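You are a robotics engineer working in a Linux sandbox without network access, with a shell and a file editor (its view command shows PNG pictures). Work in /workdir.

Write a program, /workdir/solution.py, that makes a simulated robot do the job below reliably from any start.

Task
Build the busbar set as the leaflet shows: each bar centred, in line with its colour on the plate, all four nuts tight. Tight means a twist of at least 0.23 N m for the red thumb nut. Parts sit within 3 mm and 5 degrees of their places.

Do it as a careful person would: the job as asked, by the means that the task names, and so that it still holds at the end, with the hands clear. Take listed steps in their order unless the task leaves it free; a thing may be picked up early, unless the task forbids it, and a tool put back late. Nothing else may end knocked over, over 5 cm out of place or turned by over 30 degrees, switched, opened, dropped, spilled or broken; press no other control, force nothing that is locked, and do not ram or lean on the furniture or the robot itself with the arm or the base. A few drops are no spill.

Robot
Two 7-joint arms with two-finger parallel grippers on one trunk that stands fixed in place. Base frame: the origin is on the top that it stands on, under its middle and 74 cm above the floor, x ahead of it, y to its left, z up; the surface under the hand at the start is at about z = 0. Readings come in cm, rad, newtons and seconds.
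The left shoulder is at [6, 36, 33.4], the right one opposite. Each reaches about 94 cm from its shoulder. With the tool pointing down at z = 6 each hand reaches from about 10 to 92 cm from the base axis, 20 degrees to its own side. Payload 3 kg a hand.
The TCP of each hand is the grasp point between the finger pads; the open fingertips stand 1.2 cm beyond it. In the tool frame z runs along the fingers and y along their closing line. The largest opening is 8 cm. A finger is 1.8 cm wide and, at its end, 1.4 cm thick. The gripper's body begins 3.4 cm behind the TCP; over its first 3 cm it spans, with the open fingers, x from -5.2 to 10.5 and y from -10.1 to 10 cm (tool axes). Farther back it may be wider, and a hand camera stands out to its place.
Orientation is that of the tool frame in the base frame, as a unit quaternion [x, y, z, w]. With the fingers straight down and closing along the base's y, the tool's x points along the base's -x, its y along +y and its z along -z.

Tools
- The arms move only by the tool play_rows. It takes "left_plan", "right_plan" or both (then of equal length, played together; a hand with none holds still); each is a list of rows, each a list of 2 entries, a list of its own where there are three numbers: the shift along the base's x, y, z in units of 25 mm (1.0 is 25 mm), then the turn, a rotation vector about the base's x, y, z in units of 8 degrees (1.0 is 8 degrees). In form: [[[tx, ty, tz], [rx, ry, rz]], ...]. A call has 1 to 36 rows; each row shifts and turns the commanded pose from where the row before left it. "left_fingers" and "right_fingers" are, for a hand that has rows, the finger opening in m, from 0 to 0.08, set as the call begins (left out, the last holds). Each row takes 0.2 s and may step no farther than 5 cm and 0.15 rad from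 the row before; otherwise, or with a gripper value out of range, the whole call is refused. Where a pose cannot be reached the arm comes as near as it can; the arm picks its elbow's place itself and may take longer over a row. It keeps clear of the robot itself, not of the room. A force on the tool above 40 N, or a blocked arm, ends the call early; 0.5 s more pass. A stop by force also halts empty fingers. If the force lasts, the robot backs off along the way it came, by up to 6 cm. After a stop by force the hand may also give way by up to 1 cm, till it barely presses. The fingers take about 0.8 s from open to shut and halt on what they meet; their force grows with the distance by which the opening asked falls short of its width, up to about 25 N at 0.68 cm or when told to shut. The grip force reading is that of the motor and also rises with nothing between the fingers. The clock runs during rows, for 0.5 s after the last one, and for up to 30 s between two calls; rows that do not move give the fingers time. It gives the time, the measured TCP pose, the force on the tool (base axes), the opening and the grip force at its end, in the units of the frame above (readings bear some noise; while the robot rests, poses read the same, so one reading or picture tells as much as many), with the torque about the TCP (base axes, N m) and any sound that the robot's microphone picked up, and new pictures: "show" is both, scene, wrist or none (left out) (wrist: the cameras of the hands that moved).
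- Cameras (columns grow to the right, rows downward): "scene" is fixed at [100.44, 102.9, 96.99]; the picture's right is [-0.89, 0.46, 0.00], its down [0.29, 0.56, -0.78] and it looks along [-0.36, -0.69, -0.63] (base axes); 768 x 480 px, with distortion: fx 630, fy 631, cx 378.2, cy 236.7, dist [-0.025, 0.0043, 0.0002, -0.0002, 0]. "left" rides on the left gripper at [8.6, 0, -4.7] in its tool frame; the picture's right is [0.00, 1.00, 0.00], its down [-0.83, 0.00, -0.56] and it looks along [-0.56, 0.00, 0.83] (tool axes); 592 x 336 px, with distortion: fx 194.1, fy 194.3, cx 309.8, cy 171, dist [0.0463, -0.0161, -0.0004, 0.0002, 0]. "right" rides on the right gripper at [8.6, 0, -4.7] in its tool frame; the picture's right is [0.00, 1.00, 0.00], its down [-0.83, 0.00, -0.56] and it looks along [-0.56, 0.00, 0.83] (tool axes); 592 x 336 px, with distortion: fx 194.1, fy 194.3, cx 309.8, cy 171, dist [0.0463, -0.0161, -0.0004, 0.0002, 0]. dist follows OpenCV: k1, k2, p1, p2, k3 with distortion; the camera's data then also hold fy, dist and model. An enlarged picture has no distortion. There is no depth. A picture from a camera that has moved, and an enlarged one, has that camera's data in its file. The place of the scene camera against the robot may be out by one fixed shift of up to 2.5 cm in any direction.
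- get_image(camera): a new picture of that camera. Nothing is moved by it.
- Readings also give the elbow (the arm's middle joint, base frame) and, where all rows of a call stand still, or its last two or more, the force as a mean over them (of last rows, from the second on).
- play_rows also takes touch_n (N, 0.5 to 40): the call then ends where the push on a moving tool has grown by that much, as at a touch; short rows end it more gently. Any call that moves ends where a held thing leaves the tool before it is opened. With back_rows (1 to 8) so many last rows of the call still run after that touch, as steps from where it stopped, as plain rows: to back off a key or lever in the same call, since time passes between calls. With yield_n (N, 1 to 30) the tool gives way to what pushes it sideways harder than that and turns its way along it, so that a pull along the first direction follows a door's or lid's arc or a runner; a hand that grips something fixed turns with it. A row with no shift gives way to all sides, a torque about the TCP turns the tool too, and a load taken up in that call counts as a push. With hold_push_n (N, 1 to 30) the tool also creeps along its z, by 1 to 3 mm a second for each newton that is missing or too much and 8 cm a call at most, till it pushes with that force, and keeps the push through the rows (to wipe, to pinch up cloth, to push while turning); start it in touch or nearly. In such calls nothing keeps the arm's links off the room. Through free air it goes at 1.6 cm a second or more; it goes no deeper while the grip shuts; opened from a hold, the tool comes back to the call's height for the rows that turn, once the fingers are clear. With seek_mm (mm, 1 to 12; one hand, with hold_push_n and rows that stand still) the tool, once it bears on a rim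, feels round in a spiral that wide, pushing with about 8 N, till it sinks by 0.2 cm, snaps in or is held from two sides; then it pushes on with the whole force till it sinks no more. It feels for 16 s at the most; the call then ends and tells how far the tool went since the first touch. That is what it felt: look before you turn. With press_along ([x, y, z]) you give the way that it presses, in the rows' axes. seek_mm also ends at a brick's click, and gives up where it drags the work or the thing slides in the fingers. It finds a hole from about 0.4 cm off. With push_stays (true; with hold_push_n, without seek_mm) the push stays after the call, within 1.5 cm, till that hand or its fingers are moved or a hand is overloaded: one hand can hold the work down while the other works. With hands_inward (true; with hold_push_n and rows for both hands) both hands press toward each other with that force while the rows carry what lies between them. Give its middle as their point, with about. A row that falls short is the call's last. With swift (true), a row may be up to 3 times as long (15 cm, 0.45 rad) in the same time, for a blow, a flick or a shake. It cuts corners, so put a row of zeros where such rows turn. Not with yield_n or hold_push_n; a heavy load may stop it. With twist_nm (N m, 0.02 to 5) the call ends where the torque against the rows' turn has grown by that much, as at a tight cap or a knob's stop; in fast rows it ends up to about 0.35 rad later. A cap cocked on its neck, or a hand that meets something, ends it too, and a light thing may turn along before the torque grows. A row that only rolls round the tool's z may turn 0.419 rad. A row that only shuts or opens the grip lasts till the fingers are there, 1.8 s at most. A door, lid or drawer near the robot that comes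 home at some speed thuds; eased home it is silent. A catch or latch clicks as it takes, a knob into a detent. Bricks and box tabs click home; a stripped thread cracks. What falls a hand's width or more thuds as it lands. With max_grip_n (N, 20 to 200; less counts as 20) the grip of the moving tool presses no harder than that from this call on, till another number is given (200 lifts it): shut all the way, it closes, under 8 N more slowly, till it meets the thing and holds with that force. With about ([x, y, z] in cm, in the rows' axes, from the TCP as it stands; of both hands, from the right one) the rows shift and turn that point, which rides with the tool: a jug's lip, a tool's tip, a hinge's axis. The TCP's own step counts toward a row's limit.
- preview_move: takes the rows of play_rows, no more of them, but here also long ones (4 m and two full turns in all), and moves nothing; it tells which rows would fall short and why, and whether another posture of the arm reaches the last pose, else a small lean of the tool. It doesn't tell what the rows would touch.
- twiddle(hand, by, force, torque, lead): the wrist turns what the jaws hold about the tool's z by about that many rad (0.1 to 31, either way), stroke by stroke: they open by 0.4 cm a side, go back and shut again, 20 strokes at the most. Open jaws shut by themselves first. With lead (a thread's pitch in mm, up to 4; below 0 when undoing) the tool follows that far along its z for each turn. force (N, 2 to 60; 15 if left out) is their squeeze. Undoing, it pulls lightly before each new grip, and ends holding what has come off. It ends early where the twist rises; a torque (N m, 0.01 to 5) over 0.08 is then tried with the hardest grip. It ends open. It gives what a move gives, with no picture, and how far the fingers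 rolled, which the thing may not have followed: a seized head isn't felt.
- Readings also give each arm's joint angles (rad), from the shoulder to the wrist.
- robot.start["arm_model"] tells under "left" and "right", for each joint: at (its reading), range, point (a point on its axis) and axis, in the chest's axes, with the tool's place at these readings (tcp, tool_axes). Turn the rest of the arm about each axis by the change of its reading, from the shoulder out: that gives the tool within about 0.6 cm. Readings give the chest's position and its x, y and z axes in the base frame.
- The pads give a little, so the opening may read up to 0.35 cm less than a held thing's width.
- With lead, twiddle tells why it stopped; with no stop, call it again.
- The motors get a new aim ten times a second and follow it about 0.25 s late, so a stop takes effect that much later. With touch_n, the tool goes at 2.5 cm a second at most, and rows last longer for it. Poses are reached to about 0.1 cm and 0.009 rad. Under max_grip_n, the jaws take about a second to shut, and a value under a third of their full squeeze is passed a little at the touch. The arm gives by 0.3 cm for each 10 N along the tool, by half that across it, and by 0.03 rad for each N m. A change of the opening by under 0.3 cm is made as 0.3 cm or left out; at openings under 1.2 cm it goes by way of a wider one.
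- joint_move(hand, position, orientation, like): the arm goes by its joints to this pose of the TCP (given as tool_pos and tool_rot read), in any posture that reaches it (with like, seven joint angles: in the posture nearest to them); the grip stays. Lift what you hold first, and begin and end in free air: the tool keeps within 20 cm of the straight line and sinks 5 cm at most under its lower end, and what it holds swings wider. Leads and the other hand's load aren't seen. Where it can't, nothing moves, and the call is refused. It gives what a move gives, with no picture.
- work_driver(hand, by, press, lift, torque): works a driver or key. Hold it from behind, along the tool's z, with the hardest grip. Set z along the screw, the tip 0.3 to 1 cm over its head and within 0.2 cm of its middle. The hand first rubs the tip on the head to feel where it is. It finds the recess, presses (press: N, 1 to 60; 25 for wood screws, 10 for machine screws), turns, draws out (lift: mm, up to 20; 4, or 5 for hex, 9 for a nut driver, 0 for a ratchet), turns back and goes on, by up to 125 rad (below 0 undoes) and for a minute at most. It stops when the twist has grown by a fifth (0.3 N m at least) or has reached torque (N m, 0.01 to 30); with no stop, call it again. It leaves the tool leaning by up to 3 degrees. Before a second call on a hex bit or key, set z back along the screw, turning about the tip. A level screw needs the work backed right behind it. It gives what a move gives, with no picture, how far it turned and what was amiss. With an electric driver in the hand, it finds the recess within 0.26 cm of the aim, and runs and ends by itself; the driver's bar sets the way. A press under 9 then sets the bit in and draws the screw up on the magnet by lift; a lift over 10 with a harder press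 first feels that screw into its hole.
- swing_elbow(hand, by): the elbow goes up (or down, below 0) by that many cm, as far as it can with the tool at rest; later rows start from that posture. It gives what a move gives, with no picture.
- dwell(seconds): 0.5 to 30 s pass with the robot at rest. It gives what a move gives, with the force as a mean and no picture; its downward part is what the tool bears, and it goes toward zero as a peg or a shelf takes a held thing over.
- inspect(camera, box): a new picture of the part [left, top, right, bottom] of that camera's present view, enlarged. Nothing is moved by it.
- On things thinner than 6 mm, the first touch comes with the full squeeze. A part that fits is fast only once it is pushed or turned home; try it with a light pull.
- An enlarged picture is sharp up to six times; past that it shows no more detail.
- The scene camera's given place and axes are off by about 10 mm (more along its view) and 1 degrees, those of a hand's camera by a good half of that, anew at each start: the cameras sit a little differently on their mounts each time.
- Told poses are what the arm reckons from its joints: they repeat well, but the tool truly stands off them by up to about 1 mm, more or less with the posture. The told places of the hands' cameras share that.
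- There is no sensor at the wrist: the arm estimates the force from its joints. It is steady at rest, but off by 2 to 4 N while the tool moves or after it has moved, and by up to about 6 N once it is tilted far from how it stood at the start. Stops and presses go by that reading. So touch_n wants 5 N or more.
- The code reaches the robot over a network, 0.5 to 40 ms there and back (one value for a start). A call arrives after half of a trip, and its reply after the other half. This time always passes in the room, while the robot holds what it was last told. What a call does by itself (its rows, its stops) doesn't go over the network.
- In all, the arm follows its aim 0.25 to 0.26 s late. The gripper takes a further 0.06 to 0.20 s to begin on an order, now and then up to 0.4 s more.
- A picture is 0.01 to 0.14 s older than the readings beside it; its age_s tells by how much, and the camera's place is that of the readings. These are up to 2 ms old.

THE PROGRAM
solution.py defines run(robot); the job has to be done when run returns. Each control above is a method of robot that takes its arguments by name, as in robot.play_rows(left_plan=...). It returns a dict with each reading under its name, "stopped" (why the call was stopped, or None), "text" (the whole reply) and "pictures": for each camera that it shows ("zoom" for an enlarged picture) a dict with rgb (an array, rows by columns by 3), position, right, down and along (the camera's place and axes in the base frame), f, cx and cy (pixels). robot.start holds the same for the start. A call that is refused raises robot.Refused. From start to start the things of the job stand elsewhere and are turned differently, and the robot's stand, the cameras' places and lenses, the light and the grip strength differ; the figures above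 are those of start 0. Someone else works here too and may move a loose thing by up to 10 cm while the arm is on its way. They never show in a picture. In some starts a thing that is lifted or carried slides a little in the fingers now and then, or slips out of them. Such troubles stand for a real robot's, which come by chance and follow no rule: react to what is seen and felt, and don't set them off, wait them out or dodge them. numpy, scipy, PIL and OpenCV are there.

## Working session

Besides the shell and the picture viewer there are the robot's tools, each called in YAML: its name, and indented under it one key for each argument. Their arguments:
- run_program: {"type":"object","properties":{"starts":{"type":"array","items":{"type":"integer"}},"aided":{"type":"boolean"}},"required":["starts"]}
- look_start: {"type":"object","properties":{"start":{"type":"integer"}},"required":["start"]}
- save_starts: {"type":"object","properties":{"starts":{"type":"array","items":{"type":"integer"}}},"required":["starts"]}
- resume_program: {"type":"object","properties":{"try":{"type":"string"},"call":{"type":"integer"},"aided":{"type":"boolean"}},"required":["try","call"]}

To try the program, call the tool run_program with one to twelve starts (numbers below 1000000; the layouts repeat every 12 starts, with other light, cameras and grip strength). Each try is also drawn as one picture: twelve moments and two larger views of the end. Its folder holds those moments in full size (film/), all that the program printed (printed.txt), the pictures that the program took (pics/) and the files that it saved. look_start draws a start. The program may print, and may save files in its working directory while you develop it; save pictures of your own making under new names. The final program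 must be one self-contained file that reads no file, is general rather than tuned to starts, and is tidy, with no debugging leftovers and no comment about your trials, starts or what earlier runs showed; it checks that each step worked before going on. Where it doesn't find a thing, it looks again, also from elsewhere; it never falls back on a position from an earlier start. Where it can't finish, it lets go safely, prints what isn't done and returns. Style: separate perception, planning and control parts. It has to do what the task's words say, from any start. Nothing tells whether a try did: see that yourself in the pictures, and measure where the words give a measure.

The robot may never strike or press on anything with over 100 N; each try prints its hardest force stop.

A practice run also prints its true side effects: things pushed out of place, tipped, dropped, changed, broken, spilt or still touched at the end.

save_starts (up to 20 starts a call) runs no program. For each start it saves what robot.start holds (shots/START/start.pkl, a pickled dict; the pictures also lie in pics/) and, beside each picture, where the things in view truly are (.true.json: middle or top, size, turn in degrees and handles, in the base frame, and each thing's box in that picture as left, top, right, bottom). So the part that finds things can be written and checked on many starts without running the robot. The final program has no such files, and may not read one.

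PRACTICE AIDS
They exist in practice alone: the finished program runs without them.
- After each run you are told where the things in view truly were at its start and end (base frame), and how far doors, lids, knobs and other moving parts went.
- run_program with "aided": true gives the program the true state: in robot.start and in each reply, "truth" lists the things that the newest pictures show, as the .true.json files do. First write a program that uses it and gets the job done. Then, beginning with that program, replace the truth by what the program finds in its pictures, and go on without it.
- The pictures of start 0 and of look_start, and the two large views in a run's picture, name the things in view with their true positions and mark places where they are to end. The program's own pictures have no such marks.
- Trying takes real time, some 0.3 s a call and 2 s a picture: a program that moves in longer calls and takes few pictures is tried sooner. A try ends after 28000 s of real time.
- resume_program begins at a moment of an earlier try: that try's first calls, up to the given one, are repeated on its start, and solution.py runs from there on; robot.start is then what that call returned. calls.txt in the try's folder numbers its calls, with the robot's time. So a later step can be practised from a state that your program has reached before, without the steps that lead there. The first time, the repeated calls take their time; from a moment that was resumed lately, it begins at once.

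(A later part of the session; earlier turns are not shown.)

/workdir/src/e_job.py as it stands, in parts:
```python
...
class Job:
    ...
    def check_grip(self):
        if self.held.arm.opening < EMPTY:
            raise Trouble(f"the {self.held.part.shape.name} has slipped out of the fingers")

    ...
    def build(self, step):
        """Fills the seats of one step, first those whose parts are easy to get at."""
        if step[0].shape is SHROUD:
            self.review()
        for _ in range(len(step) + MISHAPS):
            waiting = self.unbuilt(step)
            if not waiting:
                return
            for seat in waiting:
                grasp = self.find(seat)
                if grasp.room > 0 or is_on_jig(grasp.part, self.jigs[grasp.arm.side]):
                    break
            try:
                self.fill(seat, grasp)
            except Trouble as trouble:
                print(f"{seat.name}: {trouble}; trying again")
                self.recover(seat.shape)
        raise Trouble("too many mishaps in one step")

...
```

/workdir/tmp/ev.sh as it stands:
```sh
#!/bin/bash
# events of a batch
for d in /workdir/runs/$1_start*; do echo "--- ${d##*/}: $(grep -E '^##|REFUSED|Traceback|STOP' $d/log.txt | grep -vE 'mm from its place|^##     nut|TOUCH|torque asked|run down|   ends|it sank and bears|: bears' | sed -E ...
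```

run_program:
  starts: [45,46,47,48,49,50,53]
  aided: true

```text
start 45: the program ran to its end; ended at 1833 s after 731 calls; force stops 0; side effects: none; picture: runs/047_start45/film.png
truly, at the start (base frame, cm): brown support middle [65.5, -10.9, 1.3], turned 175.0 degrees; grey clamp middle [47.0, 19.0, 1.0], turned 177.0 degrees; brown support middle [59.7, -11.2, 1.3], turned 174.0 degrees; grey clamp middle [36.0, 23.1, 1.0], turned 176.0 degrees; red busbar middle [43.1, -44.6, 1.8], turned 63.0 degrees; yellow busbar middle [50.6, -48.5, 1.8], turned 63.0 degrees; blue busbar middle [39.4, -42.7, 1.8], turned 63.0 degrees; black busbar middle [46.8, -46.6, 1.8], turned 63.0 degrees; phase barrier middle [35.7, -40.8, 3.1], turned 63.0 degrees; phase barrier middle [31.9, -38.8, 3.1], turned 63.0 degrees; phase barrier middle [28.2, -36.9, 3.1], turned 63.0 degrees; clear shroud middle [62.0, 23.3, 1.2], turned 86.0 degrees; red thumb nut middle [54.5, -28.8, 0.8], turned 56.0 degrees; red thumb nut middle [57.6, -23.5, 0.8], turned 91.0 degrees; red thumb nut middle [65.2, 5.9, 0.8], turned 80.0 degrees; red thumb nut middle [59.7, 1.9, 0.8], turned 83.0 degrees
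truly, at the end (base frame, cm): 
## The busbar set is built.
 real 2380

start 46: the program ran to its end; ended at 1527 s after 595 calls; force stops 0; side effects: none; picture: runs/047_start46/film.png
truly, at the start (base frame, cm): brown support middle [63.3, -10.6, 1.3], turned 169.0 degrees; grey clamp middle [48.0, 25.7, 1.0], turned 168.0 degrees; brown support middle [57.4, -9.4, 1.3], turned 169.0 degrees; grey clamp middle [37.9, 23.7, 1.0], turned 172.0 degrees; red busbar middle [40.6, -41.1, 1.8], turned 66.0 degrees; yellow busbar middle [48.3, -44.6, 1.8], turned 66.0 degrees; blue busbar middle [36.8, -39.4, 1.8], turned 66.0 degrees; black busbar middle [44.4, -42.9, 1.8], turned 66.0 degrees; phase barrier middle [33.0, -37.6, 3.1], turned 66.0 degrees; phase barrier middle [29.1, -35.9, 3.1], turned 66.0 degrees; phase barrier middle [25.3, -34.1, 3.1], turned 66.0 degrees; clear shroud middle [60.1, 18.6, 1.2], turned 79.0 degrees; red thumb nut middle [58.8, -26.3, 0.8], turned 77.0 degrees; red thumb nut middle [54.4, -23.9, 0.8], turned 82.0 degrees; red thumb nut middle [65.3, 2.4, 0.8], turned 87.0 degrees; red thumb nut middle [58.3, 3.1, 0.8], turned 79.0 degrees
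truly, at the end (base frame, cm): brown support middle [43.1, 0.4, 2.6], turned -99.0 degrees; grey clamp middle [43.1, 0.4, 5.3], turned -98.0 degrees; brown support middle [40.6, -16.4, 2.6], turned 81.0 degrees; grey clamp middle [40.6, -16.4, 5.3], turned 81.0 degrees; red busbar middle [36.8, -7.2, 4.1], turned 82.0 degrees; yellow busbar middle [40.2, -7.7, 4.1], turned 82.0 degrees; blue busbar middle [43.5, -8.3, 4.1], turned -98.0 degrees; black busbar middle [46.9, -8.7, 4.1], turned 82.0 degrees; phase barrier middle [38.4, -7.5, 4.0], turned -98.0 degrees; phase barrier middle [41.8, -7.9, 4.0], turned -99.0 degrees; phase barrier middle [45.2, -8.6, 4.0], turned 82.0 degrees; clear shroud middle [41.9, -8.1, 7.5], turned 82.0 degrees; red thumb nut middle [48.0, -17.5, 7.6], turned 168.0 degrees; red thumb nut middle [33.2, -15.3, 7.6], turned 78.0 degrees; red thumb nut middle [50.5, -0.7, 7.6], turned 122.0 degrees; red thumb nut middle [35.7, 1.5, 7.6], turned 168.0 degrees
## The busbar set is built.
 real 2265

start 47: the program ran to its end; ended at 1913 s after 756 calls; force stops 1, the hardest at 55 N; side effects: none; picture: runs/047_start47/film.png
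truly, at the start (base frame, cm): brown support middle [67.4, 1.9, 1.3], turned -171.0 degrees; grey clamp middle [42.7, 25.8, 1.0], turned -179.0 degrees; brown support middle [61.5, 1.5, 1.3], turned -172.0 degrees; grey clamp middle [30.5, 28.1, 1.0], turned 155.0 degrees; red busbar middle [53.4, -34.7, 1.8], turned 97.0 degrees; yellow busbar middle [61.8, -33.6, 1.8], turned 97.0 degrees; blue busbar middle [49.3, -35.2, 1.8], turned 97.0 degrees; black busbar middle [57.6, -34.1, 1.8], turned 97.0 degrees; phase barrier middle [45.1, -35.8, 3.1], turned 97.0 degrees; phase barrier middle [41.0, -36.3, 3.1], turned 97.0 degrees; phase barrier middle [36.8, -36.8, 3.1], turned 97.0 degrees; clear shroud middle [57.3, 31.2, 1.2], turned 97.0 degrees; red thumb nut middle [66.3, -19.7, 0.8], turned 61.0 degrees; red thumb nut middle [66.7, -13.1, 0.8], turned 75.0 degrees; red thumb nut middle [65.5, 16.2, 0.8], turned 95.0 degrees; red thumb nut middle [60.3, 16.3, 0.8], turned 88.0 degrees
truly, at the end (base frame, cm): brown support middle [46.0, 7.2, 2.6], turned -87.0 degrees; grey clamp middle [46.0, 7.1, 5.3], turned -87.0 degrees; brown support middle [47.1, -9.8, 2.6], turned 94.0 degrees; grey clamp middle [47.1, -9.8, 5.3], turned -87.0 degrees; red busbar middle [41.4, -1.6, 4.1], turned 94.0 degrees; yellow busbar middle [44.8, -1.4, 4.1], turned 94.0 degrees; blue busbar middle [48.2, -1.2, 4.1], turned 94.0 degrees; black busbar middle [51.6, -1.0, 4.1], turned 94.0 degrees; phase barrier middle [43.3, -1.5, 4.0], turned 94.0 degrees; phase barrier middle [49.9, -1.1, 4.0], turned 94.0 degrees; phase barrier middle [46.5, -1.3, 4.0], turned -86.0 degrees; clear shroud middle [46.5, -1.3, 7.5], turned 94.0 degrees; red thumb nut middle [54.5, -9.3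, 7.6], turned 141.0 degrees; red thumb nut middle [39.6, -10.3, 7.6], turned -134.0 degrees; red thumb nut middle [38.5, 6.7, 7.6], turned 151.0 degrees; red thumb nut middle [53.5, 7.6, 7.6], turned 162.0 degrees
## Built, but the barrier 1 is not in its place
 real 2434

start 48: the program ran to its end; ended at 1509 s after 633 calls; force stops 0; side effects: none; picture: runs/047_start48/film.png
truly, at the start (base frame, cm): brown support middle [66.0, 6.5, 1.3], turned -172.0 degrees; grey clamp middle [36.9, 29.3, 1.0], turned -170.0 degrees; brown support middle [60.3, 7.3, 1.3], turned -173.0 degrees; grey clamp middle [27.7, 34.9, 1.0], turned 180.0 degrees; red busbar middle [61.7, -29.3, 1.8], turned 107.0 degrees; yellow busbar middle [69.7, -26.8, 1.8], turned 107.0 degrees; blue busbar middle [57.7, -30.6, 1.8], turned 107.0 degrees; black busbar middle [65.7, -28.1, 1.8], turned 107.0 degrees; phase barrier middle [53.7, -31.8, 3.1], turned 107.0 degrees; phase barrier middle [49.7, -33.1, 3.1], turned 107.0 degrees; phase barrier middle [45.7, -34.3, 3.1], turned 107.0 degrees; clear shroud middle [50.9, 35.0, 1.2], turned 87.0 degrees; red thumb nut middle [66.2, -6.5, 0.8], turned 95.0 degrees; red thumb nut middle [60.6, -5.4, 0.8], turned 100.0 degrees; red thumb nut middle [63.3, 19.8, 0.8], turned 95.0 degrees; red thumb nut middle [55.2, 20.4, 0.8], turned 100.0 degrees
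truly, at the end (base frame, cm): brown support middle [44.8, -5.3, 2.6], turned 100.0 degrees; grey clamp middle [44.8, -5.3, 5.3], turned 100.0 degrees; brown support middle [41.9, 11.5, 2.6], turned -80.0 degrees; grey clamp middle [41.9, 11.4, 5.3], turned 100.0 degrees; red busbar middle [38.3, 2.2, 4.1], turned 100.0 degrees; yellow busbar middle [41.7, 2.8, 4.1], turned 100.0 degrees; blue busbar middle [45.1, 3.4, 4.1], turned 100.0 degrees; black busbar middle [48.4, 3.9, 4.1], turned 100.0 degrees; phase barrier middle [46.7, 3.7, 4.0], turned 100.0 degrees; phase barrier middle [43.4, 3.0, 4.0], turned 100.0 degrees; phase barrier middle [40.0, 2.5, 4.0], turned 100.0 degrees; clear shroud middle [43.3, 3.1, 7.5], turned 100.0 degrees; red thumb nut middle [52.2, -4.0, 7.6], turned 128.0 degrees; red thumb nut middle [37.4, -6.6, 7.6], turned 132.0 degrees; red thumb nut middle [34.5, 10.2, 8.2], turned 76.0 degrees; red thumb nut middle [49.3, 12.7, 7.6], turned 14.0 degrees
## Stopped: no nut was found. Not done: nut 4, tightening the nuts.
 real 2182

start 49: the program ran to its end; ended at 1772 s after 741 calls; force stops 0; side effects: none; picture: runs/047_start49/film.png
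truly, at the start (base frame, cm): brown support middle [65.3, -9.1, 1.3], turned 169.0 degrees; grey clamp middle [47.0, 26.7, 1.0], turned 179.0 degrees; brown support middle [59.5, -8.6, 1.3], turned 176.0 degrees; grey clamp middle [36.3, 27.0, 1.0], turned 165.0 degrees; red busbar middle [47.3, -44.9, 1.8], turned 94.0 degrees; yellow busbar middle [55.6, -44.3, 1.8], turned 94.0 degrees; blue busbar middle [43.1, -45.2, 1.8], turned 94.0 degrees; black busbar middle [51.4, -44.6, 1.8], turned 94.0 degrees; phase barrier middle [38.9, -45.5, 3.1], turned 94.0 degrees; phase barrier middle [34.7, -45.8, 3.1], turned 94.0 degrees; phase barrier middle [30.5, -46.1, 3.1], turned 94.0 degrees; clear shroud middle [60.5, 20.7, 1.2], turned 81.0 degrees; red thumb nut middle [64.5, -24.9, 0.8], turned 97.0 degrees; red thumb nut middle [58.7, -22.4, 0.8], turned 86.0 degrees; red thumb nut middle [67.8, 6.1, 0.8], turned 81.0 degrees; red thumb nut middle [61.6, 3.8, 0.8], turned 82.0 degrees
truly, at the end (base frame, cm): brown support middle [45.1, 1.1, 2.6], turned -94.0 degrees; grey clamp middle [45.2, 1.1, 5.3], turned -95.0 degrees; brown support middle [43.8, -15.9, 2.6], turned 86.0 degrees; grey clamp middle [43.8, -15.9, 5.3], turned 86.0 degrees; red busbar middle [39.4, -7.1, 4.1], turned 85.0 degrees; yellow busbar middle [42.8, -7.2, 4.1], turned 85.0 degrees; blue busbar middle [46.2, -7.5, 4.1], turned 86.0 degrees; black busbar middle [49.5, -7.8, 4.1], turned 85.0 degrees; phase barrier middle [44.5, -7.3, 4.0], turned 85.0 degrees; phase barrier middle [41.1, -7.2, 4.0], turned -94.0 degrees; phase barrier middle [47.8, -7.7, 4.0], turned 86.0 degrees; clear shroud middle [44.6, -7.4, 7.5], turned 85.0 degrees; red thumb nut middle [36.3, -15.3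, 7.6], turned -156.0 degrees; red thumb nut middle [37.7, 1.7, 7.6], turned 66.0 degrees; red thumb nut middle [51.3, -16.4, 7.6], turned 112.0 degrees; red thumb nut middle [52.6, 0.5, 7.6], turned 172.0 degrees
## The busbar set is built.
 real 2368

start 50: the program ran to its end; ended at 1572 s after 628 calls; force stops 0; side effects: none; picture: runs/047_start50/film.png
truly, at the start (base frame, cm): brown support middle [65.7, -10.2, 1.3], turned 176.0 degrees; grey clamp middle [48.6, 22.0, 1.0], turned 175.0 degrees; brown support middle [60.4, -10.4, 1.3], turned 172.0 degrees; grey clamp middle [40.7, 26.0, 1.0], turned -169.0 degrees; red busbar middle [38.3, -42.7, 1.8], turned 111.0 degrees; yellow busbar middle [46.2, -39.8, 1.8], turned 111.0 degrees; blue busbar middle [34.4, -44.2, 1.8], turned 111.0 degrees; black busbar middle [42.2, -41.2, 1.8], turned 111.0 degrees; phase barrier middle [30.4, -45.7, 3.1], turned 111.0 degrees; phase barrier middle [26.5, -47.1, 3.1], turned 111.0 degrees; phase barrier middle [22.6, -48.6, 3.1], turned 111.0 degrees; clear shroud middle [62.2, 18.1, 1.2], turned 72.0 degrees; red thumb nut middle [65.9, -25.0, 0.8], turned 76.0 degrees; red thumb nut middle [58.0, -26.4, 0.8], turned 86.0 degrees; red thumb nut middle [67.9, 2.5, 0.8], turned 82.0 degrees; red thumb nut middle [61.7, 1.8, 0.8], turned 76.0 degrees
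truly, at the end (base frame, cm): brown support middle [44.4, -16.9, 2.6], turned 82.0 degrees; grey clamp middle [46.5, 0.0, 5.3], turned -98.0 degrees; brown support middle [46.6, 0.0, 2.6], turned -98.0 degrees; grey clamp middle [44.4, -16.9, 5.3], turned 83.0 degrees; red busbar middle [40.4, -7.7, 4.1], turned 83.0 degrees; yellow busbar middle [43.8, -8.1, 4.1], turned 83.0 degrees; blue busbar middle [47.2, -8.7, 4.1], turned -97.0 degrees; black busbar middle [50.5, -9.0, 4.1], turned 83.0 degrees; phase barrier middle [42.1, -7.9, 4.0], turned -98.0 degrees; phase barrier middle [45.5, -8.4, 4.0], turned 82.0 degrees; phase barrier middle [48.8, -8.9, 4.0], turned 82.0 degrees; clear shroud middle [45.5, -8.4, 7.5], turned 82.0 degrees; red thumb nut middle [51.8, -17.8, 7.6], turned 140.0 degrees; red thumb nut middle [36.9, -15.8, 7.6], turned 119.0 degrees; red thumb nut middle [39.2, 1.0, 7.6], turned 109.0 degrees; red thumb nut middle [54.0, -1.0, 7.6], turned -132.0 degrees
## The busbar set is built.
 real 2325

start 53: the program ran to its end; ended at 1018 s after 516 calls; force stops 0; side effects: rt chart tipped; rt chart on the floor; rt chart was pushed out of place; picture: runs/047_start53/film.png
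truly, at the start (base frame, cm): brown support middle [65.7, -2.9, 1.3], turned 170.0 degrees; grey clamp middle [42.5, 27.4, 1.0], turned 176.0 degrees; brown support middle [59.2, -2.0, 1.3], turned -177.0 degrees; grey clamp middle [36.0, 31.4, 1.0], turned -177.0 degrees; red busbar middle [50.5, -41.4, 1.8], turned 84.0 degrees; yellow busbar middle [58.9, -42.3, 1.8], turned 84.0 degrees; blue busbar middle [46.4, -41.0, 1.8], turned 84.0 degrees; black busbar middle [54.7, -41.9, 1.8], turned 84.0 degrees; phase barrier middle [42.2, -40.6, 3.1], turned 84.0 degrees; phase barrier middle [38.0, -40.2, 3.1], turned 84.0 degrees; phase barrier middle [33.8, -39.8, 3.1], turned 84.0 degrees; clear shroud middle [55.6, 28.2, 1.2], turned 91.0 degrees; red thumb nut middle [66.1, -20.8, 0.8], turned 111.0 degrees; red thumb nut middle [58.5, -24.0, 0.8], turned 80.0 degrees; red thumb nut middle [67.5, 14.2, 0.8], turned 85.0 degrees; red thumb nut middle [65.9, 9.3, 0.8], turned 91.0 degrees
truly, at the end (base frame, cm): brown support middle [44.5, -11.8, 2.6], turned 91.0 degrees; grey clamp middle [42.5, 27.4, 1.0], turned 176.0 degrees; brown support middle [44.3, 5.2, 2.6], turned 91.0 degrees; grey clamp middle [36.0, 31.4, 1.0], turned -177.0 degrees; red busbar middle [39.3, -3.5, 4.1], turned 91.0 degrees; yellow busbar middle [42.7, -3.3, 4.1], turned 91.0 degrees; blue busbar middle [46.2, -3.1, 4.1], turned 91.0 degrees; black busbar middle [49.5, -3.2, 4.1], turned 91.0 degrees; phase barrier middle [43.7, -4.1, 4.9], turned 86.0 degrees; phase barrier middle [38.0, -40.2, 3.1], turned 84.0 degrees; phase barrier middle [41.3, -3.6, 4.0], turned -89.0 degrees; clear shroud middle [55.6, 28.2, 1.2], turned 91.0 degrees; red thumb nut middle [66.1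, -20.8, 0.8], turned 111.0 degrees; red thumb nut middle [58.5, -24.0, 0.8], turned 80.0 degrees; red thumb nut middle [67.5, 14.2, 0.8], turned 85.0 degrees; red thumb nut middle [65.9, 9.3, 0.8], turned 91.0 degrees
pped: too many mishaps in one step. Not done: barrier 2, barrier 3, right clamp, left clamp, shroud, nut 1, nut 2, nut 3, nut 4, tightening the nuts.
 real 1600
```

```bash
cd /workdir && tmp/ev.sh 047 40 | sed -E 's/; trying again//g; s/EMULATED any ([a-z 0-9]+);[^;]*has slipped out of the fingers/E:\1/g; s/ has slipped out of the fingers/ SLIP/g'
```

```text
--- 047_start45: E:red bar;E:black bar;E:barrier 1;barrier 3: the barrier is not where it was seen;E:barrier 3;E:nut 1;E:nut 2;nut 3: the fingers missed the nut;The busbar set is built.;
--- 047_start46: E:barrier 1;E:shroud;shroud: the shroud is not where it was seen;E:nut 1;nut 1: the nut stood on its rim and has to be laid flat;E:nut 2;The busbar set is built.;
--- 047_start47: E:right support;E:black bar;E:barrier 2;barrier 2: the hand was held up on its way with the barrier;#287 l (56.54,-3.77,18.81) : the force on the tool passed its limit at 55 N (the readings are from after the stop) (hand on the ot;barrier 2: the other hand did not get to the barrier;barrier 3: the barrier left the fingers no room and was drawn aside;E:barrier 3;E:right clamp;E:left clamp;E:nut 1;E:nut 2;Built, but the barrier 1 is not in its place;
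--- 047_start48: E:nut 1;E:nut 2;E:nut 3;E:nut 4;Stopped: no nut was found. Not done: nut 4, tightening the nuts.;
--- 047_start49: E:black bar;E:barrier 1;E:barrier 3;E:nut 2;E:nut 3;E:nut 4;The busbar set is built.;
--- 047_start50: E:blue bar;E:left clamp;left clamp: the fingers met something on their way to the clamp;E:nut 2;E:nut 4;The busbar set is built.;
--- 047_start53: E:left support;E:black bar;#236 r (37.84,-40.85,15.95) : the arm was blocked ['the right forearm leant on something, up to 53 N', 'hardest press of base, tru;barrier 1: the hand did not get over the barrier;E:barrier 1;E:barrier 2;barrier 2: the fingers missed the barrier;barrier 2: the fingers missed the barrier;barrier 2: the fingers missed the barrier;barrier 2: the fingers missed the barrier;barrier 2: the fingers missed the barrier;barrier 2: the fingers missed the barrier;barrier 2: the fingers missed the barrier;barrier 2: the fingers met something on their way to the barrier;barrier 2: the fingers missed the barrier;Stopped: too many mishaps in one step. Not done: barrier 2, barrier 3, right clamp, left clamp, shroud, nut 1, nut 2, nut 3, nut 4;
```

```bash
cd /workdir && wc -l src/*.py && ls runs | tail -20
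```

```text
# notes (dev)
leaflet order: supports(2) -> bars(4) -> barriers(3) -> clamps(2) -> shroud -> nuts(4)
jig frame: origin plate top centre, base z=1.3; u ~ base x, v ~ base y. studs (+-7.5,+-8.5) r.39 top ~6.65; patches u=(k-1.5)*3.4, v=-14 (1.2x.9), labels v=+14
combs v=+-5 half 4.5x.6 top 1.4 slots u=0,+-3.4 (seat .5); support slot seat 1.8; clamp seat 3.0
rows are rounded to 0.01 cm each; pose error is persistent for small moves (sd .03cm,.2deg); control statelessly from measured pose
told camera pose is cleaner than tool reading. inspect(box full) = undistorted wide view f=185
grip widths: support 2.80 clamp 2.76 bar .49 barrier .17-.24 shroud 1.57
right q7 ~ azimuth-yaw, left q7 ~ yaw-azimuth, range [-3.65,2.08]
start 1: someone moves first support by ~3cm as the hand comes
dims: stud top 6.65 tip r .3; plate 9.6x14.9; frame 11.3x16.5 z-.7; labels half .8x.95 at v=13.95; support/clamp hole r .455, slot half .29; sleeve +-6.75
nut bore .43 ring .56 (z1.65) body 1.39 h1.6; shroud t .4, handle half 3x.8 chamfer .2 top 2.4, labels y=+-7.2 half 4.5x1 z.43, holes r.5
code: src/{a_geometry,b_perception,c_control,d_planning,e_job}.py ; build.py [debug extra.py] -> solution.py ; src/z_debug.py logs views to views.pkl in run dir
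leaflet: leans 29.5 deg, ~41.5 wide, foot >=4.8 from rear studs (hand clears at nut height by ~1); clamps near it in layouts 4,6,8 -> grip at x=-5.3. tmp/leaf.pkl has per-layout plane; tmp/vw.py RUN n n.. draws views to tmp/m.png
   374 src/a_geometry.py
   491 src/b_perception.py
   223 src/c_control.py
   276 src/d_planning.py
   559 src/e_job.py
   100 src/z_debug.py
  2023 total
042_start33
042_start36
042_start37
044_start27
045_start27
046_start30
046_start38
046_start39
046_start40
046_start41
046_start42
046_start43
046_start44
047_start45
047_start46
047_start47
047_start48
047_start49
047_start50
047_start53
```

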